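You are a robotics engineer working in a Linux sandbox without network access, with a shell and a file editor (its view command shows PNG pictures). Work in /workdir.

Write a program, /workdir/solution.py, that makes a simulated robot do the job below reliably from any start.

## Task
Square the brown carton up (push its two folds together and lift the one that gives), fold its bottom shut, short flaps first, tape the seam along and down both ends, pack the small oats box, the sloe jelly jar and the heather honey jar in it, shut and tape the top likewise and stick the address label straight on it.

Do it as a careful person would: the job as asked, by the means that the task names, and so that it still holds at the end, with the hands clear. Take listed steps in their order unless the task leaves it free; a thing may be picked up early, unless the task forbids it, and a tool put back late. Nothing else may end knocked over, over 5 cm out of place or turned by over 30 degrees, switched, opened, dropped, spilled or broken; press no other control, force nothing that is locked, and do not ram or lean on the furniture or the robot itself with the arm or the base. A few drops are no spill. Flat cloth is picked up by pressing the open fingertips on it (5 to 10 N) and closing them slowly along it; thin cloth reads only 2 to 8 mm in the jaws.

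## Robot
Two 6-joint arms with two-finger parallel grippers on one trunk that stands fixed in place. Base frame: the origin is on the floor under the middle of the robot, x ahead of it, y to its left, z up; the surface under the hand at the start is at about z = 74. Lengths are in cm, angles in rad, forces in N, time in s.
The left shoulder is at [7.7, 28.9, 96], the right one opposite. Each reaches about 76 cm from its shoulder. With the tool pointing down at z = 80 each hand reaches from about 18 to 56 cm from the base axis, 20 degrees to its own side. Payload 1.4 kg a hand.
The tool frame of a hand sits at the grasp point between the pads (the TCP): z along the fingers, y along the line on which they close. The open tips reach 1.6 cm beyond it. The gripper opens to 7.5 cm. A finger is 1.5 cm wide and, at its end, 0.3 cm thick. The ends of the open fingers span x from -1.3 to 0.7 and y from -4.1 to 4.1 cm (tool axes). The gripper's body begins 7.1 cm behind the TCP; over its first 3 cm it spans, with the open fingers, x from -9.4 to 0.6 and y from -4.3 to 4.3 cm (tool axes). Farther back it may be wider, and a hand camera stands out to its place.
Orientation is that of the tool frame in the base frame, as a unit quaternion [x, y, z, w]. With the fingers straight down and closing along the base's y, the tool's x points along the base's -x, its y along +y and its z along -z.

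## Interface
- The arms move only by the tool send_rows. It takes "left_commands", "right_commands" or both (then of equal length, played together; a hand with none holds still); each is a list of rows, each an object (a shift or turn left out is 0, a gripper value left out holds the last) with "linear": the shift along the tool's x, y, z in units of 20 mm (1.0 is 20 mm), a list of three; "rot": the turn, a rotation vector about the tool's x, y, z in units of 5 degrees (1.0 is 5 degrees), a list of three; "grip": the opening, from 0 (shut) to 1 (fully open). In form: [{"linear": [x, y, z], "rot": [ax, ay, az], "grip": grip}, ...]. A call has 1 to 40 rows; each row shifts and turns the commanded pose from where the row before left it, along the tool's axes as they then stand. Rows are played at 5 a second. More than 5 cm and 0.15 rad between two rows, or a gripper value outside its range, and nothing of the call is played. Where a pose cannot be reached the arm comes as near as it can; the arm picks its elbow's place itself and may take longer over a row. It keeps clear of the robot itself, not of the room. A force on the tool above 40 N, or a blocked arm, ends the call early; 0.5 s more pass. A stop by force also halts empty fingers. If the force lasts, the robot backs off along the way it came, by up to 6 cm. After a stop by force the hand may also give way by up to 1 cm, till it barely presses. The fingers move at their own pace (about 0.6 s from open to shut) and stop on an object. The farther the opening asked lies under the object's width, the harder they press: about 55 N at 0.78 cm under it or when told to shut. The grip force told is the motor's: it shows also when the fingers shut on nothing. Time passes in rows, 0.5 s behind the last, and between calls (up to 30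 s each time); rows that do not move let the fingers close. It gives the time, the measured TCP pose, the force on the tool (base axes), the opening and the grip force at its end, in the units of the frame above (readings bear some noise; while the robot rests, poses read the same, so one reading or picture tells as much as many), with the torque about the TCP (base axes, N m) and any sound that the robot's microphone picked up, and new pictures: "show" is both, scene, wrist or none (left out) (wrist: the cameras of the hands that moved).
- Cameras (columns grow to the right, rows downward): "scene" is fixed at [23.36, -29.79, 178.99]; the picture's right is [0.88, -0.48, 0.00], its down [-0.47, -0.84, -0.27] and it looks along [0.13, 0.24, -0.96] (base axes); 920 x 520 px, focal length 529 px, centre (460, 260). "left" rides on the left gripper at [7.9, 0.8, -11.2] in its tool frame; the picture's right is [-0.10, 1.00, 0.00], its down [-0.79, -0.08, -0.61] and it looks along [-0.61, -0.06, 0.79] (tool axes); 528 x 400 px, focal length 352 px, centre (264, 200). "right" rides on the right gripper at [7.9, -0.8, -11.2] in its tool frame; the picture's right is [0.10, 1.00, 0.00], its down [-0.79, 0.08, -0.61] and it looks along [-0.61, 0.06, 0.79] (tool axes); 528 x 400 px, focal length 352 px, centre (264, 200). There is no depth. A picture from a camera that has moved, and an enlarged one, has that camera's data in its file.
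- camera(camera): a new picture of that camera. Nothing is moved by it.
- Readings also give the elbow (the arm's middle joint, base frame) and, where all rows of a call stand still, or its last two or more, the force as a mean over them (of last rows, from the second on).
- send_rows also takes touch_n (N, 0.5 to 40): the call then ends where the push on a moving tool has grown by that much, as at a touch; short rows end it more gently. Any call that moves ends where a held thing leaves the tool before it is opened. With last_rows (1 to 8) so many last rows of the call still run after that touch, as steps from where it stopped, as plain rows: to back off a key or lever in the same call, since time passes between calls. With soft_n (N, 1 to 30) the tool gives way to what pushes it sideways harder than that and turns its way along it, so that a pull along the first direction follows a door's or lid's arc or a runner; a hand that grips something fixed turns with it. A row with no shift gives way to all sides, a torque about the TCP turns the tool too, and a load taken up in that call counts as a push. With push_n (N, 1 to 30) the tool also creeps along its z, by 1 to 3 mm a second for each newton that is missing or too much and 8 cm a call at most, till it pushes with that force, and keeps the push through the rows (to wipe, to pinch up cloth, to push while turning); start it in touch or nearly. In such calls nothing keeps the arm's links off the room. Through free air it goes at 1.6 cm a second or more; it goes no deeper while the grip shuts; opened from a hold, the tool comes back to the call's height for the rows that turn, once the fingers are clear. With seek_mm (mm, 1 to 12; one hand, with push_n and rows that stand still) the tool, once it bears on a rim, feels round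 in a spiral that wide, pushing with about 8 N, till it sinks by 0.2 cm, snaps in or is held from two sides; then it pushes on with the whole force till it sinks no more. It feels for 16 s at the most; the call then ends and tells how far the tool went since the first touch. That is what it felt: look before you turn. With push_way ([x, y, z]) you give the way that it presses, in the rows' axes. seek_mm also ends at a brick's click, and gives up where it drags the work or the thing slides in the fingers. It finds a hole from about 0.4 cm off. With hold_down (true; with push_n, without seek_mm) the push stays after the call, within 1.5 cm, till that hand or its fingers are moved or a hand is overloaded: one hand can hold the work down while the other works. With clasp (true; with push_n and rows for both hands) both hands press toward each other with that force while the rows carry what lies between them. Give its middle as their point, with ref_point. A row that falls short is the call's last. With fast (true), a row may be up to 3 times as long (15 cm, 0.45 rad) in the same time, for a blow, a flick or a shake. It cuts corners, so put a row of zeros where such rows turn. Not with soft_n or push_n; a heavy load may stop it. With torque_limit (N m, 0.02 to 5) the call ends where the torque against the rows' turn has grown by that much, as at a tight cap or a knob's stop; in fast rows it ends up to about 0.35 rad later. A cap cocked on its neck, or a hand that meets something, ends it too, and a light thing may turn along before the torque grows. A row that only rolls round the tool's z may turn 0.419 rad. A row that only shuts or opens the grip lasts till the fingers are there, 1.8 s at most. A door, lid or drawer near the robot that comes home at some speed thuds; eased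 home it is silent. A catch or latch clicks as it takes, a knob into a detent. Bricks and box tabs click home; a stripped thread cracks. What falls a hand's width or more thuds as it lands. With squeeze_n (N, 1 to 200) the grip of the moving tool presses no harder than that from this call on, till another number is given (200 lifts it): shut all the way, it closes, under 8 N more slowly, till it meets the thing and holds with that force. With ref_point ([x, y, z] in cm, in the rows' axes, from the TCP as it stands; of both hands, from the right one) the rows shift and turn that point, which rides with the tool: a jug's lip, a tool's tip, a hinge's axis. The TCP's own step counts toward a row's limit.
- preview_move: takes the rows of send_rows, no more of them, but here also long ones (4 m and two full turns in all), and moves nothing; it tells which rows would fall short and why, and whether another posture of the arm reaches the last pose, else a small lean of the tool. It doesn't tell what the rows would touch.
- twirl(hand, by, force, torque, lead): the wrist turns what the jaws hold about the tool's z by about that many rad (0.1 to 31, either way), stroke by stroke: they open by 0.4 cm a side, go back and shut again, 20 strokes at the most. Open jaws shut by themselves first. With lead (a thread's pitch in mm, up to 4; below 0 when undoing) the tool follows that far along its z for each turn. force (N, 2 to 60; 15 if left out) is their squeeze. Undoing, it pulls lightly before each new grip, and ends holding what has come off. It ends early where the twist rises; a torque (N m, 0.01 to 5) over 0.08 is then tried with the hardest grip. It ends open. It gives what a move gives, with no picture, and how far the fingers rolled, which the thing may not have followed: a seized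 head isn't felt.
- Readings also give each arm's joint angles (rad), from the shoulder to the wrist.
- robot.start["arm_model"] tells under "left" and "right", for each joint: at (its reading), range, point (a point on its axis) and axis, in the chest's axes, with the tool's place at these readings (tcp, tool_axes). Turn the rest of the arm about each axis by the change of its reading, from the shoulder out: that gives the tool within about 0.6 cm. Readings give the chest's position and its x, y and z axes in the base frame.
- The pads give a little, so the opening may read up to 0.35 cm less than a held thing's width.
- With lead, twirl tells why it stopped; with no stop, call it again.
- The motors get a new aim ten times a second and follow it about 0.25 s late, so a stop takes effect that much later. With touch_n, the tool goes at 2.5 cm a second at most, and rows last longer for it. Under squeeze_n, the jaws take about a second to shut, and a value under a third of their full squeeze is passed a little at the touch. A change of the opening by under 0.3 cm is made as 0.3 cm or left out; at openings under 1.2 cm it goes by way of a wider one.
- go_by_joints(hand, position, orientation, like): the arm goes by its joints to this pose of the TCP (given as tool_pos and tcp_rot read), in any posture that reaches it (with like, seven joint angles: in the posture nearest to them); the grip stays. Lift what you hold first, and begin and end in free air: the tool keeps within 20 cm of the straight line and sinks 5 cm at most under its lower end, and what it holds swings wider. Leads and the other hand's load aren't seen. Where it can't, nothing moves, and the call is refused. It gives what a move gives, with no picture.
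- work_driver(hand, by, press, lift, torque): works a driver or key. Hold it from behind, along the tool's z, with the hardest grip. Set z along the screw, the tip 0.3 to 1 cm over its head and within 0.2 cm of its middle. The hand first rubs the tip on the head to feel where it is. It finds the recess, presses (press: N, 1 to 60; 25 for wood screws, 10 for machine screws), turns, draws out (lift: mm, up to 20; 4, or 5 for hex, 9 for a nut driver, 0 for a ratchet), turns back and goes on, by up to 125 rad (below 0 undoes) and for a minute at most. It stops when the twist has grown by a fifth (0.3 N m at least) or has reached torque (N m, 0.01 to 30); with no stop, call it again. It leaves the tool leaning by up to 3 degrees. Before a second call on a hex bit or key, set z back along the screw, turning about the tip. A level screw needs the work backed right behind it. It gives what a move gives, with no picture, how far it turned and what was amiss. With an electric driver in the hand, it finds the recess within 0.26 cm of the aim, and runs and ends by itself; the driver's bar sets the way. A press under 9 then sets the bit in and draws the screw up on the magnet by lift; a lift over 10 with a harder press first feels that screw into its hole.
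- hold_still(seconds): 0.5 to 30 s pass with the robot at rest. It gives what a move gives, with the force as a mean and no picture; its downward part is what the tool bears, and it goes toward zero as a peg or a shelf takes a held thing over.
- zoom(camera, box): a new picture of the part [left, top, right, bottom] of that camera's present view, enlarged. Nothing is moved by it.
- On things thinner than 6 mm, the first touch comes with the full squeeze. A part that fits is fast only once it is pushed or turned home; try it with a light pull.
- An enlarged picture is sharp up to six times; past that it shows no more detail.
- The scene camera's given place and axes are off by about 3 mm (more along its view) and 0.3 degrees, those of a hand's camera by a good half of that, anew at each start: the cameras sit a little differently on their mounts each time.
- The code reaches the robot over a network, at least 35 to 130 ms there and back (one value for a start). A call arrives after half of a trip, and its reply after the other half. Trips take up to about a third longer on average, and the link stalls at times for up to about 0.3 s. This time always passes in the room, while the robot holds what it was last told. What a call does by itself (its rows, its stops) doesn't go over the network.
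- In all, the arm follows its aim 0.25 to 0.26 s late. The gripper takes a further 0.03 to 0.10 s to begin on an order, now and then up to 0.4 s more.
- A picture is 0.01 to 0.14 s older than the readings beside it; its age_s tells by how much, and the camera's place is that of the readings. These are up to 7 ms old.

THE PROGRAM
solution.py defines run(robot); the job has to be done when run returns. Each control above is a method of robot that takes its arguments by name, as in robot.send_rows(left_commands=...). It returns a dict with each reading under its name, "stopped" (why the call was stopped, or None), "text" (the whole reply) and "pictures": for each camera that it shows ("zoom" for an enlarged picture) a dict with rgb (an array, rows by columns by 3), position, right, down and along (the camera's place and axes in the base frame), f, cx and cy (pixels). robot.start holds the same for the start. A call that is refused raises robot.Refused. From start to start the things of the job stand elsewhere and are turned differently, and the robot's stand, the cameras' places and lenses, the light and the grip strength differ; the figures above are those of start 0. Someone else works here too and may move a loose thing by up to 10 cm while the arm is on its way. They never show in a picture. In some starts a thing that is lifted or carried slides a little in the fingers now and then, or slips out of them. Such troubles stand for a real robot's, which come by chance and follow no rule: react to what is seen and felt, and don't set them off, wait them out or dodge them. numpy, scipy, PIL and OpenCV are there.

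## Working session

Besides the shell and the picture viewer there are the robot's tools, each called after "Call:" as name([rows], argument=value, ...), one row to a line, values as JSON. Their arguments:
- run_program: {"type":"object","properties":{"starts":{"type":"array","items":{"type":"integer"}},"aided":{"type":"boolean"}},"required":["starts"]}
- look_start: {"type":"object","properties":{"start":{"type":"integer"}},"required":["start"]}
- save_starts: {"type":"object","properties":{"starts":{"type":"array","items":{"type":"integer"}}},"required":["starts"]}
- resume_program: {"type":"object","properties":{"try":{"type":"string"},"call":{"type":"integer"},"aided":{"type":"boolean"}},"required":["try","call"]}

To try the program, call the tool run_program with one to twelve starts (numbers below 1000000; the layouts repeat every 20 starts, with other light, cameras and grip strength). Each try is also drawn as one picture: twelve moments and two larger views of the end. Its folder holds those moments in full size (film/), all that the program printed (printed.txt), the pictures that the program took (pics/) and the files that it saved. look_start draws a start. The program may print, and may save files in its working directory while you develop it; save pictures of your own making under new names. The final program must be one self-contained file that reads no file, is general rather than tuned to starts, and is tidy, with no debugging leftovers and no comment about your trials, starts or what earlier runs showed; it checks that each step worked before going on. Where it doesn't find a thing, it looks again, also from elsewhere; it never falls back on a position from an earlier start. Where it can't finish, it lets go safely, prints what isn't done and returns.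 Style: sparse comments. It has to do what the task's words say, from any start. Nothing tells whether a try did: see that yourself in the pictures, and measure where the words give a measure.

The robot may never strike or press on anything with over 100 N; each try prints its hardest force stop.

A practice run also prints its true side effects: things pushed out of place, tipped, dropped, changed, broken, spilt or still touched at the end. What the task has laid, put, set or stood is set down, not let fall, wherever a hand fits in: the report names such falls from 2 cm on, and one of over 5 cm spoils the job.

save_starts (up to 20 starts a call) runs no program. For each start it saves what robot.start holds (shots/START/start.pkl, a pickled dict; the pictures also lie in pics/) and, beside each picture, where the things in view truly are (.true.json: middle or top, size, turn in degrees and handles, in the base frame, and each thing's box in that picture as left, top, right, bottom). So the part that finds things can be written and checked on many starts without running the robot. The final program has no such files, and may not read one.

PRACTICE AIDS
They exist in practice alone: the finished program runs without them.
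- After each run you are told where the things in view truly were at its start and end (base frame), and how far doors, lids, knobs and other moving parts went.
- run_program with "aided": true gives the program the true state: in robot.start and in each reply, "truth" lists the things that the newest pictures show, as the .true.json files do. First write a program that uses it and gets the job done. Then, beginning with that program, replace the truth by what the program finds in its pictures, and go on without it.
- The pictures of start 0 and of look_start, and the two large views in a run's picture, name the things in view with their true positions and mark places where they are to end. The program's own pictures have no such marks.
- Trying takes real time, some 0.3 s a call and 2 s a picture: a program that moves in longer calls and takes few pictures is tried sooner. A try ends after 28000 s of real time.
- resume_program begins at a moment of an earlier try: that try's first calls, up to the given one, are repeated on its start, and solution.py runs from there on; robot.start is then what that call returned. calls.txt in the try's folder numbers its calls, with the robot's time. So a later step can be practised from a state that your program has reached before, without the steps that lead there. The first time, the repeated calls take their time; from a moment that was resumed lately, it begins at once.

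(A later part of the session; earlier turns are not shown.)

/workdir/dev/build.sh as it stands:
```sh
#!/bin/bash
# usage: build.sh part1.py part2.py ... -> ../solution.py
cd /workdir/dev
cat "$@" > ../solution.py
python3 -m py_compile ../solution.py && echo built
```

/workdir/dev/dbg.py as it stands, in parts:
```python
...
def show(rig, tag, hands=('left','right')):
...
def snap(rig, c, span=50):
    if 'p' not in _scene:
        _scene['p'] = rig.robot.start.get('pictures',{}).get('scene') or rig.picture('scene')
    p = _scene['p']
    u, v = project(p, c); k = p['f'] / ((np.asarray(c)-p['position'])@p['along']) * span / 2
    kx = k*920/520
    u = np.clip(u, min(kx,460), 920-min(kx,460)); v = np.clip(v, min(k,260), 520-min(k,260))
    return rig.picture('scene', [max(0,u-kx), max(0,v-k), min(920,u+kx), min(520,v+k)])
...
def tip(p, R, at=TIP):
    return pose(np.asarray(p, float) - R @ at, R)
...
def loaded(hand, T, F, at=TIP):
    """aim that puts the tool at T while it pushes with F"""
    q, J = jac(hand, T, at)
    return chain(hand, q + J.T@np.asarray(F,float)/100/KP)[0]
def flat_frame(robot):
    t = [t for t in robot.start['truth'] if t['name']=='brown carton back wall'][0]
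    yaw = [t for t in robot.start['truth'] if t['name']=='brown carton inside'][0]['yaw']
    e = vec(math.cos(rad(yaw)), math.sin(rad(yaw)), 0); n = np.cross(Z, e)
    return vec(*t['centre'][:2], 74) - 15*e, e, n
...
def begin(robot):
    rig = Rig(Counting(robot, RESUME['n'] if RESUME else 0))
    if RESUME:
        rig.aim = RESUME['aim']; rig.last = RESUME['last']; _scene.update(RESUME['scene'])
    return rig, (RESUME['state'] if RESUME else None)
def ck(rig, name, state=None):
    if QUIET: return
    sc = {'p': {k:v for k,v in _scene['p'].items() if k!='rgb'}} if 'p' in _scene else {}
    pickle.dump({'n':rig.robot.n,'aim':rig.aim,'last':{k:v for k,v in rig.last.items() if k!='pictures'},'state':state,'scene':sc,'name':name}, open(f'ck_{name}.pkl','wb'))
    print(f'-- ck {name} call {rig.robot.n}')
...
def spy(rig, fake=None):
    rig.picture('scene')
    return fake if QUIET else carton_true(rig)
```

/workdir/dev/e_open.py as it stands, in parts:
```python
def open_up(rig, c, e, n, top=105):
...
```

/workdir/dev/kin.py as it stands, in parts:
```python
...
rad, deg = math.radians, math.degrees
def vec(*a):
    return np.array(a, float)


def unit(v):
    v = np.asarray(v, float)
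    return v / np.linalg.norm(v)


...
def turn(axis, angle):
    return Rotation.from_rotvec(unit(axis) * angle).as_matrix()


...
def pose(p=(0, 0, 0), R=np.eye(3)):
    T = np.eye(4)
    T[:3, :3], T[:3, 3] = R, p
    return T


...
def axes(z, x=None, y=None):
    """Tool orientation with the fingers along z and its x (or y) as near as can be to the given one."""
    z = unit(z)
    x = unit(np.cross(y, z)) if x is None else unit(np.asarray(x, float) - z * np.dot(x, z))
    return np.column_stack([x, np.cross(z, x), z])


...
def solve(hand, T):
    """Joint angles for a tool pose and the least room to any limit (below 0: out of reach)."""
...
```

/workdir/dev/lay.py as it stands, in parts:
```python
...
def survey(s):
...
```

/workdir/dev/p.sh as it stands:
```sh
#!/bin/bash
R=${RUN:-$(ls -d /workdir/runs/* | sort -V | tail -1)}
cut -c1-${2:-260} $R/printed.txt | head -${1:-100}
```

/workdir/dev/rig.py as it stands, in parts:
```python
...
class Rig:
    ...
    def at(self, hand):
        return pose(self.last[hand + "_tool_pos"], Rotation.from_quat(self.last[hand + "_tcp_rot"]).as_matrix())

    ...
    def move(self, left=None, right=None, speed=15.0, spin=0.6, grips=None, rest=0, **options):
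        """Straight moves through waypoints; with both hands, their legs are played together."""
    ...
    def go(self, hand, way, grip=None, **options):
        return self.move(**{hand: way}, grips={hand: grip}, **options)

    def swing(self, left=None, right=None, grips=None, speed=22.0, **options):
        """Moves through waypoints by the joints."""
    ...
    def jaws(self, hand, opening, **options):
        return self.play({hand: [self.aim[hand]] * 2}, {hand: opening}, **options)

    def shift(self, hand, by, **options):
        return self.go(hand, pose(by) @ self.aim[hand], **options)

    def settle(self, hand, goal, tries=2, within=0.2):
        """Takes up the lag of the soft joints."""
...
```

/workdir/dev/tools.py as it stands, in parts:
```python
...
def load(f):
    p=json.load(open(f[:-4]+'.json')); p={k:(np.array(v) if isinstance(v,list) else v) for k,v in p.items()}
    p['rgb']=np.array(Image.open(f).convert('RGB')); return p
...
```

```bash
cd /workdir/dev; cat lay.py | head -40; python3 - <<'E'
from lay import *
for s in range(20):
    T,P = survey(s)
    g=lambda n: np.round(T[n]['centre'][:2]).astype(int).tolist() if n in T else None
    gun=T.get('red tape gun')
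    print(s,'carton',g('brown carton'),int(T['brown carton']['yaw']),'oats',g('small oats box'),'sloe',g('sloe jelly jar'),'hon',g('heather honey jar'),'feed',g('label feeder'),int(T['label feeder']['yaw']),'gun',(np.round(gun['handles'][0][:2]).astype(int).tolist(),int(gun['yaw'])) if gun else None)
E
cat /workdir/runs/011_start13/solution.py 2>/dev/null | tail -45 | head -60; ls /workdir/runs/011_start13
```

```text
exec(open('/workdir/dev/tools.py').read())
import pickle
def survey(s):
    d=glob.glob(f'/workdir/runs/01[45]_start{s}')[0]
    T={}
    for c in ['scene','left','right']:
        for t in json.load(open(f'/workdir/shots/{s}/pics/000_{c}.true.json'))['things']: T[t['name']]=t
    for l in pickle.load(open(d+'/log.pkl','rb')):
        for t in l['truth']: T[t['name']]=t
    P={c:load(sorted(glob.glob(d+f'/pics/*_{c}.png'))[-1]) for c in ('scene','left','right')}
    return T,P
if __name__=='__main__':
    ims=[]
    for s in range(20):
        T,P=survey(s)
        F=pose((0,0,74),np.column_stack([-Y,X,Z]))
        im=ortho(P['scene'],F,(-45,85),(0,90),k=3.4,grid=10)
        cv2.putText(im,str(s),(5,40),0,1,(255,0,0),2)
        ims.append(im)
        g=T.get('red tape gun'); l=T.get('carton leaflet')
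        print(s,'gun',g and (g['handles'][0][:2],g['yaw']),'leaf',l and (l['centre'][:2],l['yaw']))
    save(np.vstack([np.hstack(ims[i:i+4]) for i in range(0,20,4)]))
0 carton [40, -17] -102 oats [27, 16] sloe [30, 4] hon [37, 24] feed [53, 17] -59 gun ([38, -60], -5)
1 carton [40, -21] -64 oats [34, -3] sloe [27, 19] hon [26, 10] feed [47, 2] -84 gun ([35, -65], -11)
2 carton [35, -14] -87 oats [29, 32] sloe [22, 13] hon [36, 7] feed [47, 20] -109 gun ([31, -60], 24)
3 carton [42, -11] -82 oats [36, 31] sloe [40, 8] hon [54, 11] feed [49, 24] -107 gun ([43, -58], 23)
4 carton [38, -23] -79 oats [22, 12] sloe [34, 2] hon [21, -6] feed [51, 9] -104 gun ([34, -68], 31)
        rig.aim = RESUME['aim']; rig.last = RESUME['last']; _scene.update(RESUME['scene'])
    return rig, (RESUME['state'] if RESUME else None)
def ck(rig, name, state=None):
    if QUIET: return
    sc = {'p': {k:v for k,v in _scene['p'].items() if k!='rgb'}} if 'p' in _scene else {}
    pickle.dump({'n':rig.robot.n,'aim':rig.aim,'last':{k:v for k,v in rig.last.items() if k!='pictures'},'state':state,'scene':sc,'name':name}, open(f'ck_{name}.pkl','wb'))
    print(f'-- ck {name} call {rig.robot.n}')
def thing(rig, name):
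    for t in (getattr(rig,'_truth',None) or []) + (rig.robot.start.get('truth') or []):
        if t['name'] == name: return t
def others(rig, skip=('brown carton','small oats','sloe','heather','label feeder')):
    if QUIET: return
    for t in rig._truth:
        if not t['name'].startswith(skip): print('     ', {k:v for k,v in t.items() if k not in ('box',)})

ROLLER=vec(22.9,-3.35,0)
def gun_at(P,t,psi):
    u=-Z*math.cos(psi)-t*math.sin(psi); v=-t*math.cos(psi)+Z*math.sin(psi)
    R=np.column_stack([u,v,np.cross(u,v)])
    return pose(P-R@ROLLER,R)
def grasp(alpha,u0,w0=-0.9):
    z=vec(math.sin(rad(alpha)),0,-math.cos(rad(alpha)))
    return pose((u0,0,w0),axes(z,x=X))
def run(robot):
    rig, st = begin(robot)
    c, e, n = flat_frame(robot)
    Gun = pose((35.8,-63.9,76.9), turn(Z, rad(11)))
    G = grasp(15, 4.5)
    rig.swing(right=pose(12*Z)@Gun@G, left=view_pose('left', c+8*e+6*Z, [vec(0.2,-1,-0.5),vec(0,-1,-0.7),vec(0.4,-1,-0.7)], (32,36)), grips={'right':6,'left':0})
    rig.settle('right', pose(12*Z)@Gun@G); show(rig,'above'); rig.picture('right')
    rig.shift('right', -12*Z, speed=8); rig.settle('right', Gun@G); show(rig,'down'); rig.picture('right')
    rig.jaws('right', 0); show(rig,'shut'); snap(rig, apply(Gun,vec(8,0,0)), 45); others(rig); rig.picture('right')
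    rig.shift('right', 12*Z, speed=8); show(rig,'lift'); snap(rig, apply(Gun,vec(8,0,12)), 45); others(rig)
    t = -e
    P = c + 20*e + 2.5*Z
    rig.swing(right=[pose(22*Z)@Gun@G, gun_at(P+8*Z,t,rad(30))@G]); show(rig,'upright'); snap(rig, P+10*Z, 45); others(rig); rig.picture('left')
    ck(rig,'up',(c,e,n,G,P,t))
    for k in range(2):
        rig.go('right', gun_at(P-3*Z,t,rad(30))@G, speed=4); show(rig,'press')
        break
    rig.picture('left'); others(rig)
    rig.shift('right', 8*t, speed=5); show(rig,'drag'); rig.picture('left'); others(rig)
    rig.shift('right', 6*t, speed=5); show(rig,'drag'); rig.picture('left'); others(rig); snap(rig, P+8*t, 35)
    ck(rig,'laid',(c,e,n,G,P,t))
    rig.shift('right', 6*Z+2*t, speed=5); show(rig,'up'); rig.picture('left'); others(rig); snap(rig, P+8*t, 35); carton_state(rig)
calls.txt
ck_laid.pkl
ck_up.pkl
film
film.png
log.pkl
pics
printed.txt
solution.pyTraceback (most recent call last):
  File "<stdin>", line 6, in <module>
KeyError: 'label feeder'
```

```bash
cd /workdir/dev; python3 - <<'E'
from lay import *
for s in range(5,20):
    T,P = survey(s)
    g=lambda n: np.round(T[n]['centre'][:2]).astype(int).tolist() if n in T else None
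    gun=T.get('red tape gun'); f=T.get('label feeder') or T.get('address label')
    print(s,'carton',g('brown carton'),int(T['brown carton']['yaw']),'oats',g('small oats box'),'sloe',g('sloe jelly jar'),'hon',g('heather honey jar'),'feed',f and (np.round(f['centre'][:2]).astype(int).tolist(),int(f['yaw'])),'gun',(np.round(gun['handles'][0][:2]).astype(int).tolist(),int(gun['yaw'])) if gun else None)
E
python3 lay.py >/dev/null; ls -la /workdir/pics | head; grep -n "def save" -A6 tools.py
```

```text
5 carton [26, -29] -81 oats [33, 0] sloe [21, 7] hon [34, 18] feed ([51, 2], -78) gun ([31, -68], 15)
6 carton [29, -5] -91 oats [40, 28] sloe [32, 11] hon [24, 16] feed ([57, 17], -126) gun ([30, -55], 18)
7 carton [38, -17] -110 oats [46, 27] sloe [28, 15] hon [23, 27] feed ([47, 8], -124) gun ([36, -58], 24)
8 carton [43, -22] -76 oats [50, -3] sloe [31, 8] hon [44, 8] feed ([62, 14], -55) gun None
9 carton [44, -22] -68 oats [35, 12] sloe [30, -2] hon [41, 0] feed ([58, 7], -96) gun ([41, -69], 31)
10 carton [38, -30] -116 oats [37, 13] sloe [27, -3] hon [26, 8] feed ([54, -3], -71) gun ([30, -67], 2)
11 carton [35, -8] -86 oats [42, 28] sloe [34, 13] hon [44, 18] feed ([59, 24], -103) gun ([35, -45], 12)
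12 carton [49, -14] -58 oats [71, 4] sloe [41, 7] hon [42, 19] feed ([58, 18], -78) gun None
13 carton [40, -20] -86 oats [34, 13] sloe [42, 0] hon [57, 4] feed ([53, 17], -91) gun ([36, -64], 11)
14 carton [52, -16] -90 oats [58, 0] sloe [54, 18] hon [47, 8] feed ([65, 13], -90) gun ([46, -62], 10)
15 carton [51, -26] -74 oats [52, 11] sloe [37, -4] hon [56, -8] feed ([66, 4], -84) gun ([40, -66], 19)
16 carton [50, -22] -79 oats [58, -2] sloe [41, 16] hon [49, 9] feed ([60, 15], -83) gun None
17 carton [42, -26] -90 oats [37, 12] sloe [54, -8] hon [40, 2] feed ([53, 3], -90) gun ([36, -71], 10)
18 carton [36, -14] -90 oats [36, 14] sloe [28, 10] hon [26, 24] feed ([54, 18], -62) gun ([32, -62], 19)
19 carton [53, -24] -88 oats [55, -6] sloe [33, 0] hon [39, 10] feed ([58, 8], -90) gun ([41, -66], 10)
total 17996
drwxr-xr-x 2 agent agent    4096 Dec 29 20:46 .
drwxr-xr-x 8 agent agent    4096 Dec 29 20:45 ..
-rw-r--r-- 1 agent agent 2875006 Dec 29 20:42 m0.png
-rw-r--r-- 1 agent agent 2552836 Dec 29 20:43 m12.png
-rw-r--r-- 1 agent agent 2910064 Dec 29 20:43 m16.png
-rw-r--r-- 1 agent agent 2775135 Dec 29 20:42 m4.png
-rw-r--r-- 1 agent agent 2907647 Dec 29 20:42 m8.png
-rw-r--r-- 1 agent agent  905119 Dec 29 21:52 z.jpg
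-rw-r--r-- 1 agent agent 3483204 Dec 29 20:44 z.png
23:def save(im,name='z'):
24-    Image.fromarray(im).save(f'/workdir/pics/{name}.jpg',quality=90)
```

View /workdir/pics/z.jpg

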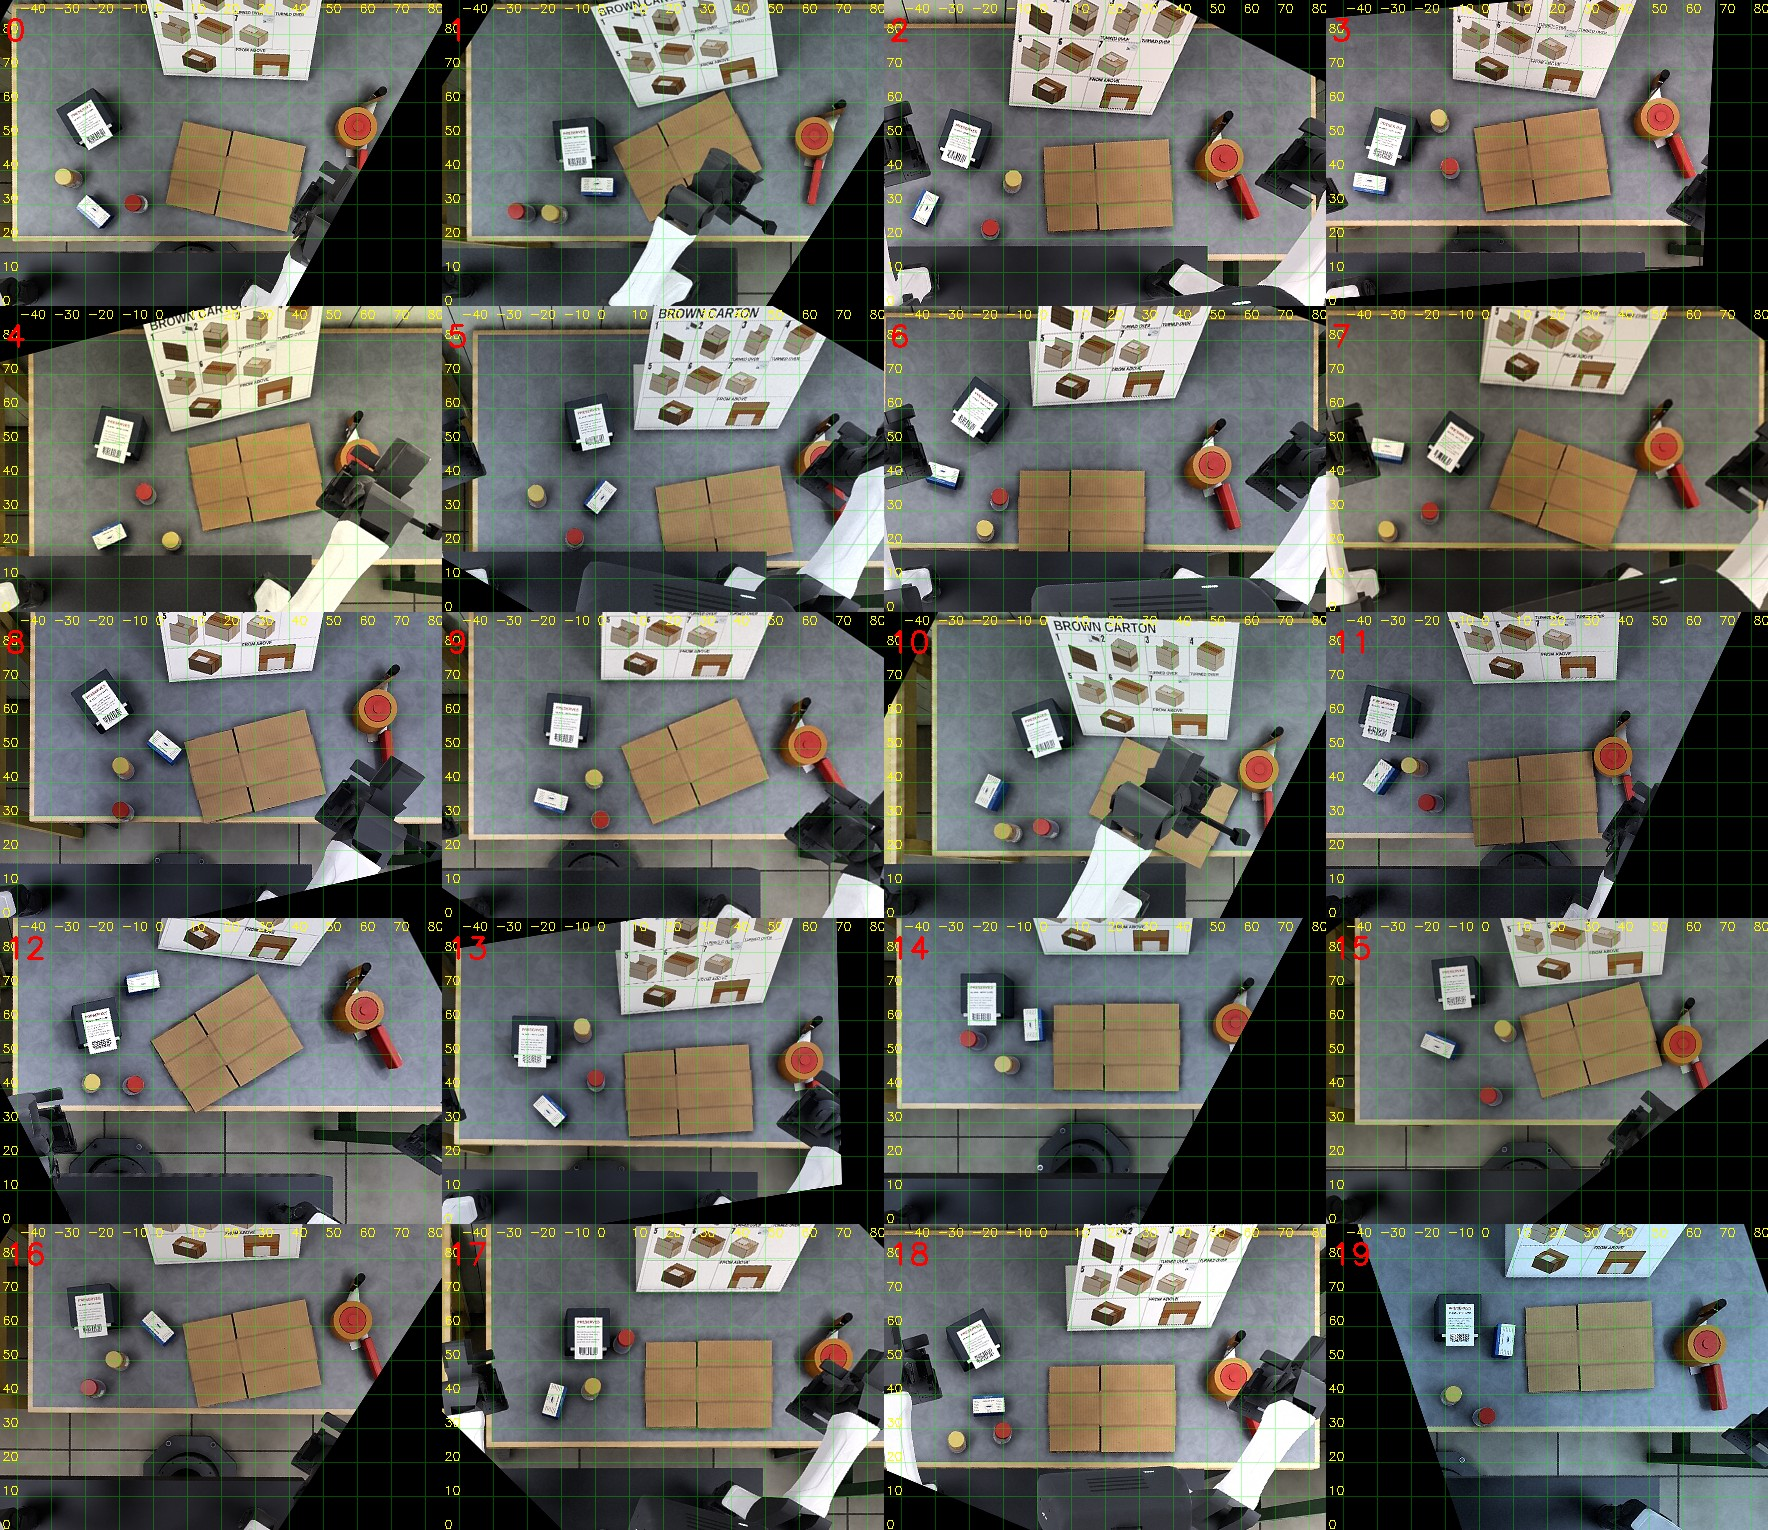

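```bash
cd /workdir/dev; cat > e13.py <<'E'

def level(a):
    a = unit(np.asarray(a)*[1,1,0]); return a, np.cross(Z,a)
def stand(rig, o, a, cc, th, goal):
    hinge = o + 7.5*(a*math.cos(th)+Z*math.sin(th)) - 5.08*cc + 0.17*Z
    h = hinge[2]-74
    def pinch(foot, be, tilt, sgn, depth=3.6, off=0):
        be = rad(be); H = foot + (h*math.sin(be)-17.7*math.cos(be))*cc + (17.7*math.sin(be)+h*math.cos(be))*Z
        z = cc*math.cos(rad(tilt)) - Z*math.sin(rad(tilt)); up = cc*math.sin(rad(tilt)) + Z*math.cos(rad(tilt))
        return pose(H - depth*z + off*up, axes(z, x=sgn*a))
    f0 = hinge + 17.7*cc - h*Z; f1 = goal - 6.5*cc + 4*a
    best = None
    for sgn in (1,-1):
        for tilt in (35,45,55):
            k = math.sin(rad(tilt))
            way = [pinch(f0,0,tilt,sgn,10,-2.5), pinch(f0,0,tilt,sgn,3.6,-2.0), pinch(f0,tilt/2,tilt,sgn,3.6,-1.0), pinch(f0,tilt,tilt,sgn), pinch((f0+f1)/2+0.7*Z,62,62,sgn), pinch(f1+0.7*Z,76,74,sgn), pinch(f1,90,82,sgn)]
            sc = min(0.2, min(solve('right',T)[1] for T in way)) - tilt/500
            if best is None or sc > best[0]: best = (sc, sgn, tilt, way)
    sc, sgn, tilt, way = best; print(sc, sgn, tilt)
    rig.swing(right=[pose(8*Z)@way[0]], grips={'right':7.5})
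    rig.go('right', way[:2], speed=8)
    rig.go('right', way[2], speed=8); rig.go('right', way[3], grip=3, speed=8); spy(rig)
    rig.jaws('right', 0, squeeze_n=25); spy(rig)
    rig.go('right', way[4:6], speed=10); spy(rig); rig.go('right', way[6], speed=5); show(rig,'down',('right',)); spy(rig)
    rig.jaws('right', 4); rig.go('right', pinch(f1+1*Z,90,62,sgn,10))
def flap_tip(H, m, phi, r=5.0, tilt=38, out=0.0, up=0, lean=0*Z, x=None):
    f = rad(phi)
    p = H + r*(m*math.sin(f)+Z*math.cos(f)) + (0.5+out)*(-m*math.cos(f)+Z*math.sin(f)) + up*Z
    return tip(p, axes(-Z+m*math.tan(rad(tilt))+lean, x=-m if x is None else x))
def run(robot):
    rig, st = begin(robot)
    c, e, n = flat_frame(robot)
    open_up(rig, c, e, n, 108); show(rig,'open'); spy(rig)
    P = rig.at('right')
    rig.move(left=[pose(-3*e+2*Z)@rig.aim['left'], pose(-8*e+14*Z)@rig.aim['left']], right=[pose(7*e+1.5*Z)@P, pose(17*e+1*Z)@P], speed=10)
    rig.shift('right', 5*Z)
    o, a, b, cc, th, fl = spy(rig, (c+5*e+6*Z, e, Z, n, rad(48), {}))
    ck(rig,'lying')
    stand(rig, o, a, cc, th, vec(40,-22,74))
    o, a, b, c, th, fl = spy(rig, (vec(40,-22,86.6), e, n, -Z, rad(58), {})); a, b = level(a)
    ck(rig,'stand')
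    F = o - 7.5*(a*math.cos(th)+b*math.sin(th))
    hold = lambda F, a, up=0: pose(F - 0.17*np.cross(Z,a) - 6*a + (10.6+up)*Z, axes(-Z+a*math.tan(rad(38)), x=-a))
    o2 = vec(43,-19,86.6); a2, b2 = level(turn(Z,rad(-75))@X)
    HR = o2+11*a2+4.62*Z; HL = o2-11*a2+4.62*Z; fwd = 0.18*b2
    rig.swing(left=hold(F,a,5), right=flap_tip(HR-4.5*b2,-a2,0,6.4,45,9,4,2*fwd), grips={'left':5,'right':0}); rig.go('left', hold(F,a), speed=6); rig.jaws('left',0,squeeze_n=30)
    o, a, b = o2, a2, b2; F = o-7.5*b
    rig.go('left', [pose(0.4*Z)@rig.aim['left'], hold(F,a,0.4)], speed=8); rig.settle('left', hold(F,a,0.2)); spy(rig)
    R = lambda d,*k: flap_tip(HR+d*b,-a,*k,lean=fwd)
    rig.go('right', [R(-4.5,0,6.2,40,6), R(-4.5,0,6.2,40,2)])
    for k in ((-4.5,0,6.2),(-4.5,20,5.7),(-4.3,45,4.9),(-3,70,4.2),(-1,90,3.9)):
        rig.go('right', R(*k), speed=6); spy(rig)
    rig.go('right', [R(0.5,115,3.7,30),R(0.5,135,3.6,25)], speed=6); show(rig,'135'); spy(rig)
    rig.go('right', [R(0.5,90,4,30),R(2,90,0.3,35,1.5)], speed=8)
    rig.go('right', loaded('right',R(3,90,0.3,35,-0.2),-4*Z), speed=6)
    rig.jaws('left',4); rig.go('left',hold(F,a,5)); show(rig,'held'); spy(rig); snap(rig,o+8*Z,45)
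    ck(rig,'right')
    L = lambda d,*k: flap_tip(HL+d*b,a,*k,lean=0.1*b)
    rig.go('left', [L(0,0,6.2,45,3,4), L(0,0,6.2,40,2)], grip=0)
    rig.go('left', [L(0,0,6.2),L(0,20,5.7),L(0,45,4.9)], speed=6); spy(rig)
    rig.go('left', [L(0,70,4.2),L(0,90,3.9),L(0,115,3.7,30),L(0,135,3.6,25)], speed=6); spy(rig)
    rig.go('left', [L(0,90,4,30),L(0,90,4,45,0,9.5)], speed=10); spy(rig)
    ck(rig,'short')
    Fr = lambda *k: flap_tip(o-7.5*b-6*a+5.08*Z,b,*k,lean=0.4*a)
    rig.go('left', [Fr(0,6.2,35,2.5,4), Fr(0,6.2,35,2)])
    rig.go('left', [Fr(0,6.2,35),Fr(20,5.7,30),Fr(45,4.9,25)], speed=6); spy(rig)
    rig.go('left', [Fr(70,4.2,25),loaded('left',Fr(92,3.9,25),-5*Z)], speed=6); show(rig,'front'); spy(rig)
    Bk = lambda *k: flap_tip(o+7.5*b+6*a+5.08*Z,-b,*k,lean=-0.4*a,x=-b)
    rig.go('right', [pose(2*Z+4*a)@rig.aim['right'], pose(8*a)@Bk(0,6.2,-20,2.5), Bk(0,6.2,-20,2)])
    rig.go('right', [Bk(0,6.2,-20),Bk(20,5.7,-20),Bk(45,4.9,-15)], speed=6); spy(rig)
    rig.go('right', [Bk(70,4.2,-10),loaded('right',Bk(92,3.9,-10),-5*Z)], speed=6); show(rig,'back'); spy(rig); snap(rig,o+8*Z,45)
    ck(rig,'long',(o,a,b))
    rig.move(left=Fr(90,3.9,40,8), right=Bk(90,3.9,-25,8)); spy(rig); snap(rig,o+8*Z,45)
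    ck(rig,'creased',(o,a,b))
E
./build.sh kin.py rig.py dbg.py e_open.py e13.py; python3 mock.py 13
```

```text
built
h 0.2500000000000142
0.09000000000000001 1 55
MOCK call 28 right room 0.00 [-0.53  0.74  0.74  1.53  0.85 -2.06] [ 52.  -47.6 101.5]
MOCK call 33 right room -0.37 [-0.41  0.63  1.05  1.83  0.95 -2.43] [ 43.3 -38.3  98.5]
MOCK call 34 right room -0.23 [-0.3   0.45  1.3   1.66  0.93 -2.29] [ 42.  -33.4  98.5]
MOCK call 36 right room -0.15 [-0.25  0.39  1.4   1.57  0.93 -2.21] [ 41.5 -31.5  98.2]
MOCK call 38 right room -0.10 [-0.2   0.35  1.5   1.48  0.92 -2.15] [ 41.1 -29.7  97. ]
MOCK call 40 right room -0.05 [-0.17  0.34  1.56  1.39  0.91 -2.11] [ 41.3 -28.6  95.5]
MOCK call 42 right room -0.02 [-0.14  0.39  1.56  1.32  0.91 -2.08] [ 42.7 -27.7  93.8]
MOCK call 46 right room -0.02 [-0.15  0.59  1.23  1.44  0.95 -2.08] [ 47.8 -29.9  94.4]
MOCK call 47 right room -0.02 [-0.15  0.61  1.24  1.42  0.96 -2.07] [ 48.  -30.   93.4]
MOCK call 64 right room -0.36 [-0.14  1.07  0.24  1.66  1.11 -0.29] [ 56.2 -30.5  99.2]
MOCK call 65 right room 0.03 [ 0.01  0.85  0.6   1.45  1.14 -0.14] [ 52.7 -23.2  99.2]
mock time 84 calls 72
```

```bash
cd /workdir/dev; python3 - <<'E'
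s=open('e13.py').read()
s=s.replace("45,9,4,2*fwd)","45,9,4,2*fwd,x=a2-b2)").replace("-a,*k,lean=fwd)","-a,*k,lean=fwd*(1.5 if k[0]==0 else 1),x=a-0.8*b)").replace("pose(8*a)@Bk(0,6.2,-20,2.5)","pose(8*a-2*Z)@Bk(0,6.2,-38,2.5)").replace("Bk(0,6.2,-20,2)","Bk(0,6.2,-28,2.5)").replace("R(0.5,","R(-1,")
open('e13.py','w').write(s)
E
./build.sh kin.py rig.py dbg.py e_open.py e13.py; python3 mock.py 13
```

```text
built
h 0.2500000000000142
0.09000000000000001 1 55
MOCK call 28 right room -0.05 [-0.49  1.03  0.24  1.53  0.84 -1.53] [ 57.  -48.3 101.2]
MOCK call 33 right room -0.28 [-0.4   0.72  0.9   1.82  0.9  -1.56] [ 43.  -38.3  98.5]
MOCK call 34 right room -0.08 [-0.3   0.52  1.2   1.61  0.89 -1.43] [ 41.7 -33.4  98.5]
MOCK call 36 right room -0.04 [-0.21  0.5   1.26  1.57  0.92 -1.33] [ 41.1 -30.5  97.9]
MOCK call 38 right room 0.02 [-0.19  0.48  1.32  1.52  0.91 -1.3 ] [ 40.9 -29.7  97. ]
MOCK call 46 right room 0.00 [-0.15  0.75  0.97  1.53  0.95 -1.26] [ 47.6 -29.9  94.4]
MOCK call 47 right room 0.02 [-0.14  0.77  0.97  1.51  0.96 -1.26] [ 47.9 -30.   93.4]
MOCK call 64 right room -0.21 [-0.22  0.98  0.58  1.74  0.99 -1.34] [ 49.6 -34.   93.4]
mock time 83 calls 72
```

Call:
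run_program(starts=[13], aided=true)

```text
start 13: the program ran to its end; ended at 94 s after 72 calls; force stops 0; side effects: none; picture: runs/025_start13/film.png
truly, at the start (base frame, cm): small oats box middle [33.7, 13.1, 75.8], turned -134.0 degrees; brown carton inside top [35.1, -20.0, 81.8], turned -86.0 degrees; sloe jelly jar middle [42.3, 0.0, 77.1], turned -162.0 degrees; heather honey jar middle [56.8, 4.0, 77.1], turned 83.0 degrees; address label middle [50.6, 17.5, 81.5], turned -91.0 degrees; brown carton left bottom flap middle [30.8, -16.8, 74.8], turned to 0.0 degrees (shut 90.0, open 0.0); brown carton front bottom flap middle [30.7, -20.3, 74.2], turned to 0.0 degrees (shut 90.0, open 0.0); brown carton left wall middle [39.3, -16.2, 74.8], turned to 2.0 degrees (shut 90.0, open 0.0); brown carton back bottom flap middle [31.6, -35.3, 75.1], turned to 0.0 degrees (shut 90.0, open 0.0); brown carton back wall middle [40.5, -34.7, 75.1], turned to 178.0 degrees (shut 90.0, open 0.0); brown carton left top flap middle [47.8, -15.7, 74.8], turned to 0.0 degrees (shut 90.0, open 0.0); brown carton front top flap middle [48.4, -19.2, 74.2], turned to 0.0 degrees (shut 90.0, open 0.0); brown carton back top flap middle [49.3, -34.1, 75.1], turned to 0.0 degrees (shut 90.0, open 0.0); label feeder middle [53.2, 17.4, 77.7], turned -91.0 degrees; carton leaflet middle [74.1, -27.2, 87.3], turned -85.0 degrees
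truly, at the end (base frame, cm): small oats box middle [33.7, 13.1, 75.8], turned -134.0 degrees; sloe jelly jar middle [39.0, -3.0, 77.1], turned -163.0 degrees; heather honey jar middle [56.8, 4.0, 77.1], turned 83.0 degrees; address label middle [50.6, 17.5, 81.5], turned -91.0 degrees; brown carton left wall middle [41.2, -19.2, 74.8], turned to 2.0 degrees (shut 90.0, open 0.0); brown carton left bottom flap middle [32.8, -19.9, 74.8], turned to -0.0 degrees (shut 90.0, open 0.0); brown carton left top flap middle [49.7, -18.5, 74.8], turned to 0.0 degrees (shut 90.0, open 0.0); brown carton front top flap middle [50.4, -21.9, 74.2], turned to 0.2 degrees (shut 90.0, open 0.0); brown carton front bottom flap middle [32.7, -23.4, 74.2], turned to 0.0 degrees (shut 90.0, open 0.0); brown carton back top flap middle [51.6, -36.9, 75.1], turned to 0.0 degrees (shut 90.0, open 0.0); brown carton back wall middle [42.8, -37.6, 75.1], turned to 178.0 degrees (shut 90.0, open 0.0); carton leaflet middle [74.1, -27.2, 87.3], turned -85.0 degrees; brown carton back bottom flap middle [33.9, -38.3, 75.1], turned to 0.6 degrees (shut 90.0, open 0.0); label feeder middle [53.2, 17.4, 77.7], turned -91.0 degrees; red tape gun middle [44.7, -60.5, 76.9], turned 11.0 degrees
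truly, parts that move: brown carton left bottom flap turns from 90 (shut) to 0 (open) degrees: 0 at the start, 0 to 0 on the way, -0 at the end; brown carton front bottom flap turns from 90 (shut) to 0 (open) degrees: 0 at the start, 0 to 0 on the way, 0 at the end; brown carton left wall turns from 90 (shut) to 0 (open) degrees: 2 at the start, 2 to 2 on the way, 2 at the end; brown carton back bottom flap turns from 90 (shut) to 0 (open) degrees: 0 at the start, 0 to 0.7 on the way, 0.6 at the end; brown carton back wall turns from 90 (shut) to 0 (open) degrees: 178 at the start, 178 to 178 on the way, 178 at the end; brown carton left top flap turns from 90 (shut) to 0 (open) degrees: 0 at the start, 0 to 0 on the way, 0 at the end; brown carton front top flap turns from 90 (shut) to 0 (open) degrees: 0 at the start, 0 to 0.2 on the way, 0.2 at the end; brown carton back top flap turns from 90 (shut) to 0 (open) degrees: 0 at the start, 0 to 0 on the way, 0 at the end
0.  ] th2.0 cost0.01 fB=0 kB=1 lB=-0 fT=0 kT=0 lT=0
   carton o[ 42.2 -30.1  74.7] yaw-85 c[ 1.    0.08 -0.  ] th2.0 cost0.01 fB=0 kB=1 lB=-0 fT=0 kT=0 lT=0
-- ck stand call 26
   carton o[ 42.2 -30.1  74.7] yaw-85 c[ 1.    0.08 -0.  ] th2.0 cost0.01 fB=0 kB=1 lB=-0 fT=0 kT=0 lT=0
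   carton o[ 42.2 -30.1  74.7] yaw-85 c[ 1.    0.08 -0.  ] th2.0 cost0.01 fB=0 kB=1 lB=-0 fT=0 kT=0 lT=0
   carton o[ 42.2 -30.1  74.7] yaw-85 c[ 1.    0.08 -0.  ] th2.0 cost0.01 fB=0 kB=1 lB=-0 fT=0 kT=0 lT=0
   carton o[ 42.2 -30.1  74.7] yaw-85 c[ 1.    0.08 -0.  ] th2.0 cost0.01 fB=0 kB=1 lB=-0 fT=0 kT=0 lT=0
   carton o[ 42.2 -30.1  74.7] yaw-85 c[ 1.    0.08 -0.  ] th2.0 cost0.01 fB=0 kB=1 lB=-0 fT=0 kT=0 lT=0
   carton o[ 42.2 -30.1  74.7] yaw-85 c[ 1.    0.08 -0.  ] th2.0 cost0.01 fB=0 kB=1 lB=-0 fT=0 kT=0 lT=0
[64.2] 135 | l [ 33.9 -15.2  97.6] e[ 0.   0.  -0.9] r1.1 F[ 1  0 -1] w0.00 | r [ 44.2 -28.   89.8] e[ 0.3 -0.1 -0.5] r0.2 F[4 0 1] w0.00
   carton o[ 42.2 -30.1  74.7] yaw-85 c[ 1.    0.08 -0.  ] th2.0 cost0.01 fB=0 kB=1 lB=-0 fT=0 kT=0 lT=0
[69.4] held | l [ 34.  -15.  102.7] e[-0.1  0.2  0.5] r1.0 F[-4  5 -3] w4.00 | r [ 48.5 -30.   91.7] e[-0.1  0.1  0.3] r0.9 F[-2  0  0] w0.00
   carton o[ 42.2 -30.1  74.7] yaw-85 c[ 1.    0.08 -0.  ] th2.0 cost0.01 fB=0 kB=1 lB=-0 fT=0 kT=0 lT=0
-- ck right call 51
   carton o[ 42.2 -30.1  74.7] yaw-85 c[ 1.    0.08 -0.  ] th2.0 cost0.01 fB=0 kB=1 lB=-0 fT=0 kT=0 lT=0
   carton o[ 42.2 -30.1  74.7] yaw-85 c[ 1.    0.08 -0.  ] th2.0 cost0.01 fB=0 kB=1 lB=-0 fT=0 kT=0 lT=0
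   carton o[ 42.2 -30.1  74.7] yaw-85 c[ 1.    0.08 -0.  ] th2.0 cost0.01 fB=0 kB=1 lB=-0 fT=0 kT=0 lT=0
-- ck short call 58
   carton o[ 42.2 -30.1  74.7] yaw-85 c[ 1.    0.08 -0.  ] th2.0 cost0.01 fB=0 kB=1 lB=-0 fT=0 kT=0 lT=0
[85.7] front | l [ 35.7 -12.4  91.3] e[-0.2 -0.2  0.9] r1.3 F[ 0 -1  2] w0.00 | r [ 48.6 -30.   91.7] e[-0.   0.1  0.2] r0.9 F[-3  2  0] w0.00
   carton o[ 42.2 -30.1  74.7] yaw-85 c[ 1.    0.08 -0.  ] th2.0 cost0.01 fB=0 kB=1 lB=-0 fT=0 kT=0 lT=0
   carton o[ 42.2 -30.1  74.7] yaw-85 c[ 1.    0.08 -0.  ] th2.0 cost0.01 fB=0 kB=1 lB=-0 fT=0 kT=0 lT=0
[92.0] back | l [ 35.7 -12.4  91.2] e[-0.1 -0.1  0.9] r1.2 F[-1  0  0] w0.00 | r [ 47.8 -25.1  92.3] e[ 0.2 -0.   0.4] r2.0 F[1 0 1] w0.00
   carton o[ 42.2 -30.1  74.7] yaw-85 c[ 1.    0.08 -0.  ] th2.0 cost0.01 fB=0 kB=1 lB=-0 fT=0 kT=0 lT=0
-- ck long call 69
   carton o[ 42.2 -30.1  74.7] yaw-85 c[ 1.    0.08 -0.  ] th2.0 cost0.01 fB=0 kB=1 lB=-0 fT=0 kT=0 lT=0
-- ck creased call 72
```

```bash
cd /workdir/dev; ./p.sh 70 150
```

```text
h 0.1978622651629678
[13.4] 9 | l [ 38.8 -14.2  84.8] e[ 0.2  0.4 -0.1] r0.8 F[-2  1  0] w0.00 | r [ 35.9 -29.5  83.1] e[ 0.2 -0.3 -0.2] r1.1 F[ 2 -2 -1] w0.00
   carton o[ 39.8 -30.4  74.6] yaw-86 c[ 1.    0.07 -0.  ] th2.0 cost0.02 fB=0 kB=0 lB=0 fT=0 kT=0 lT=0
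[18.2] open | l [ 39.6 -10.3  81.8] e[ 0.6 -2.6  3.6] r8.5 F[ 0 -4  4] w0.00 | r [ 38.2 -20.9  90.5] e[ 0.1  0.  -0.2] r0.7 F[ 4 -1  0] w0.00
   carton o[ 39.8 -30.4  74.6] yaw-86 c[ 1.    0.07 -0.  ] th2.0 cost0.02 fB=0 kB=0 lB=0 fT=0 kT=0 lT=0
   carton o[ 39.8 -30.4  74.6] yaw-86 c[ 1.    0.07 -0.  ] th2.0 cost0.02 fB=0 kB=0 lB=0 fT=0 kT=0 lT=0
-- ck lying call 12
0.09000000000000001 -1 55
   carton o[ 42.2 -30.1  74.7] yaw-85 c[ 1.    0.08 -0.  ] th2.0 cost0.01 fB=0 kB=1 lB=-0 fT=0 kT=0 lT=0
   carton o[ 42.2 -30.1  74.7] yaw-85 c[ 1.    0.08 -0.  ] th2.0 cost0.01 fB=0 kB=1 lB=-0 fT=0 kT=0 lT=0
   carton o[ 42.2 -30.1  74.7] yaw-85 c[ 1.    0.08 -0.  ] th2.0 cost0.01 fB=0 kB=1 lB=-0 fT=0 kT=0 lT=0
[38.1] down | r [ 34.2 -26.4  95.1] e[-0.2  0.  -0.2] r0.6 F[-2 -1 -1] w0.00
   carton o[ 42.2 -30.1  74.7] yaw-85 c[ 1.    0.08 -0.  ] th2.0 cost0.01 fB=0 kB=1 lB=-0 fT=0 kT=0 lT=0
   carton o[ 42.2 -30.1  74.7] yaw-85 c[ 1.    0.08 -0.  ] th2.0 cost0.01 fB=0 kB=1 lB=-0 fT=0 kT=0 lT=0
-- ck stand call 26
   carton o[ 42.2 -30.1  74.7] yaw-85 c[ 1.    0.08 -0.  ] th2.0 cost0.01 fB=0 kB=1 lB=-0 fT=0 kT=0 lT=0
   carton o[ 42.2 -30.1  74.7] yaw-85 c[ 1.    0.08 -0.  ] th2.0 cost0.01 fB=0 kB=1 lB=-0 fT=0 kT=0 lT=0
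   carton o[ 42.2 -30.1  74.7] yaw-85 c[ 1.    0.08 -0.  ] th2.0 cost0.01 fB=0 kB=1 lB=-0 fT=0 kT=0 lT=0
   carton o[ 42.2 -30.1  74.7] yaw-85 c[ 1.    0.08 -0.  ] th2.0 cost0.01 fB=0 kB=1 lB=-0 fT=0 kT=0 lT=0
   carton o[ 42.2 -30.1  74.7] yaw-85 c[ 1.    0.08 -0.  ] th2.0 cost0.01 fB=0 kB=1 lB=-0 fT=0 kT=0 lT=0
   carton o[ 42.2 -30.1  74.7] yaw-85 c[ 1.    0.08 -0.  ] th2.0 cost0.01 fB=0 kB=1 lB=-0 fT=0 kT=0 lT=0
[64.2] 135 | l [ 33.9 -15.2  97.6] e[ 0.   0.  -0.9] r1.1 F[ 1  0 -1] w0.00 | r [ 44.2 -28.   89.8] e[ 0.3 -0.1 -0.5] r0.2 F[4 0 1] w0.00
   carton o[ 42.2 -30.1  74.7] yaw-85 c[ 1.    0.08 -0.  ] th2.0 cost0.01 fB=0 kB=1 lB=-0 fT=0 kT=0 lT=0
[69.4] held | l [ 34.  -15.  102.7] e[-0.1  0.2  0.5] r1.0 F[-4  5 -3] w4.00 | r [ 48.5 -30.   91.7] e[-0.1  0.1  0.3] r0.9 F[-2  0  0] w0.00
   carton o[ 42.2 -30.1  74.7] yaw-85 c[ 1.    0.08 -0.  ] th2.0 cost0.01 fB=0 kB=1 lB=-0 fT=0 kT=0 lT=0
-- ck right call 51
   carton o[ 42.2 -30.1  74.7] yaw-85 c[ 1.    0.08 -0.  ] th2.0 cost0.01 fB=0 kB=1 lB=-0 fT=0 kT=0 lT=0
   carton o[ 42.2 -30.1  74.7] yaw-85 c[ 1.    0.08 -0.  ] th2.0 cost0.01 fB=0 kB=1 lB=-0 fT=0 kT=0 lT=0
   carton o[ 42.2 -30.1  74.7] yaw-85 c[ 1.    0.08 -0.  ] th2.0 cost0.01 fB=0 kB=1 lB=-0 fT=0 kT=0 lT=0
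-- ck short call 58
   carton o[ 42.2 -30.1  74.7] yaw-85 c[ 1.    0.08 -0.  ] th2.0 cost0.01 fB=0 kB=1 lB=-0 fT=0 kT=0 lT=0
[85.7] front | l [ 35.7 -12.4  91.3] e[-0.2 -0.2  0.9] r1.3 F[ 0 -1  2] w0.00 | r [ 48.6 -30.   91.7] e[-0.   0.1  0.2] r0.9 F[-3  2  0] w0.00
   carton o[ 42.2 -30.1  74.7] yaw-85 c[ 1.    0.08 -0.  ] th2.0 cost0.01 fB=0 kB=1 lB=-0 fT=0 kT=0 lT=0
   carton o[ 42.2 -30.1  74.7] yaw-85 c[ 1.    0.08 -0.  ] th2.0 cost0.01 fB=0 kB=1 lB=-0 fT=0 kT=0 lT=0
[92.0] back | l [ 35.7 -12.4  91.2] e[-0.1 -0.1  0.9] r1.2 F[-1  0  0] w0.00 | r [ 47.8 -25.1  92.3] e[ 0.2 -0.   0.4] r2.0 F[1 0 1] w0.00
   carton o[ 42.2 -30.1  74.7] yaw-85 c[ 1.    0.08 -0.  ] th2.0 cost0.01 fB=0 kB=1 lB=-0 fT=0 kT=0 lT=0
-- ck long call 69
   carton o[ 42.2 -30.1  74.7] yaw-85 c[ 1.    0.08 -0.  ] th2.0 cost0.01 fB=0 kB=1 lB=-0 fT=0 kT=0 lT=0
-- ck creased call 72
```

```bash
cd /workdir/runs/025_start13; head -9 calls.txt | cut -c1-420; cd /workdir/dev; python3 - <<'E'
import json,pickle
T={}
for c in ['scene','left','right']:
    for t in json.load(open(f'/workdir/shots/13/pics/000_{c}.true.json'))['things']:
        if t['name'] in('brown carton back wall','brown carton inside'): print(c,t)
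E
```

```text
1 3.6 s send_rows
2 5.6 s send_rows
3 6.8 s send_rows
4 8.2 s send_rows
5 10.4 s send_rows
6 13.4 s send_rows
7 13.5 s camera
8 18.2 s send_rows
9 18.3 s camera
scene {'name': 'brown carton inside', 'top': [35.1, -20.0, 81.8], 'size': [20.8, 13.8], 'yaw': -86.0}
scene {'name': 'brown carton back wall', 'centre': [40.5, -34.7, 75.1], 'moves': 'turns', 'axis': [-1.0, -0.06, 0.0], 'pivot': [41.2, -45.7, 74.9], 'now': 178.0, 'shut_open': [90.0, 0.0], 'box': [614, 259, 698, 331]}
left {'name': 'brown carton inside', 'top': [35.1, -20.0, 81.8], 'size': [20.8, 13.8], 'yaw': -86.0}
left {'name': 'brown carton back wall', 'centre': [40.5, -34.7, 75.1], 'moves': 'turns', 'axis': [-1.0, -0.06, 0.0], 'pivot': [41.2, -45.7, 74.9], 'now': 178.0, 'shut_open': [90.0, 0.0]}
right {'name': 'brown carton inside', 'top': [35.1, -20.0, 81.8], 'size': [20.8, 13.8], 'yaw': -86.0}
right {'name': 'brown carton back wall', 'centre': [40.5, -34.7, 75.1], 'moves': 'turns', 'axis': [-1.0, -0.06, 0.0], 'pivot': [41.2, -45.7, 74.9], 'now': 178.0, 'shut_open': [90.0, 0.0], 'box': [0, 36, 234, 141]}
```

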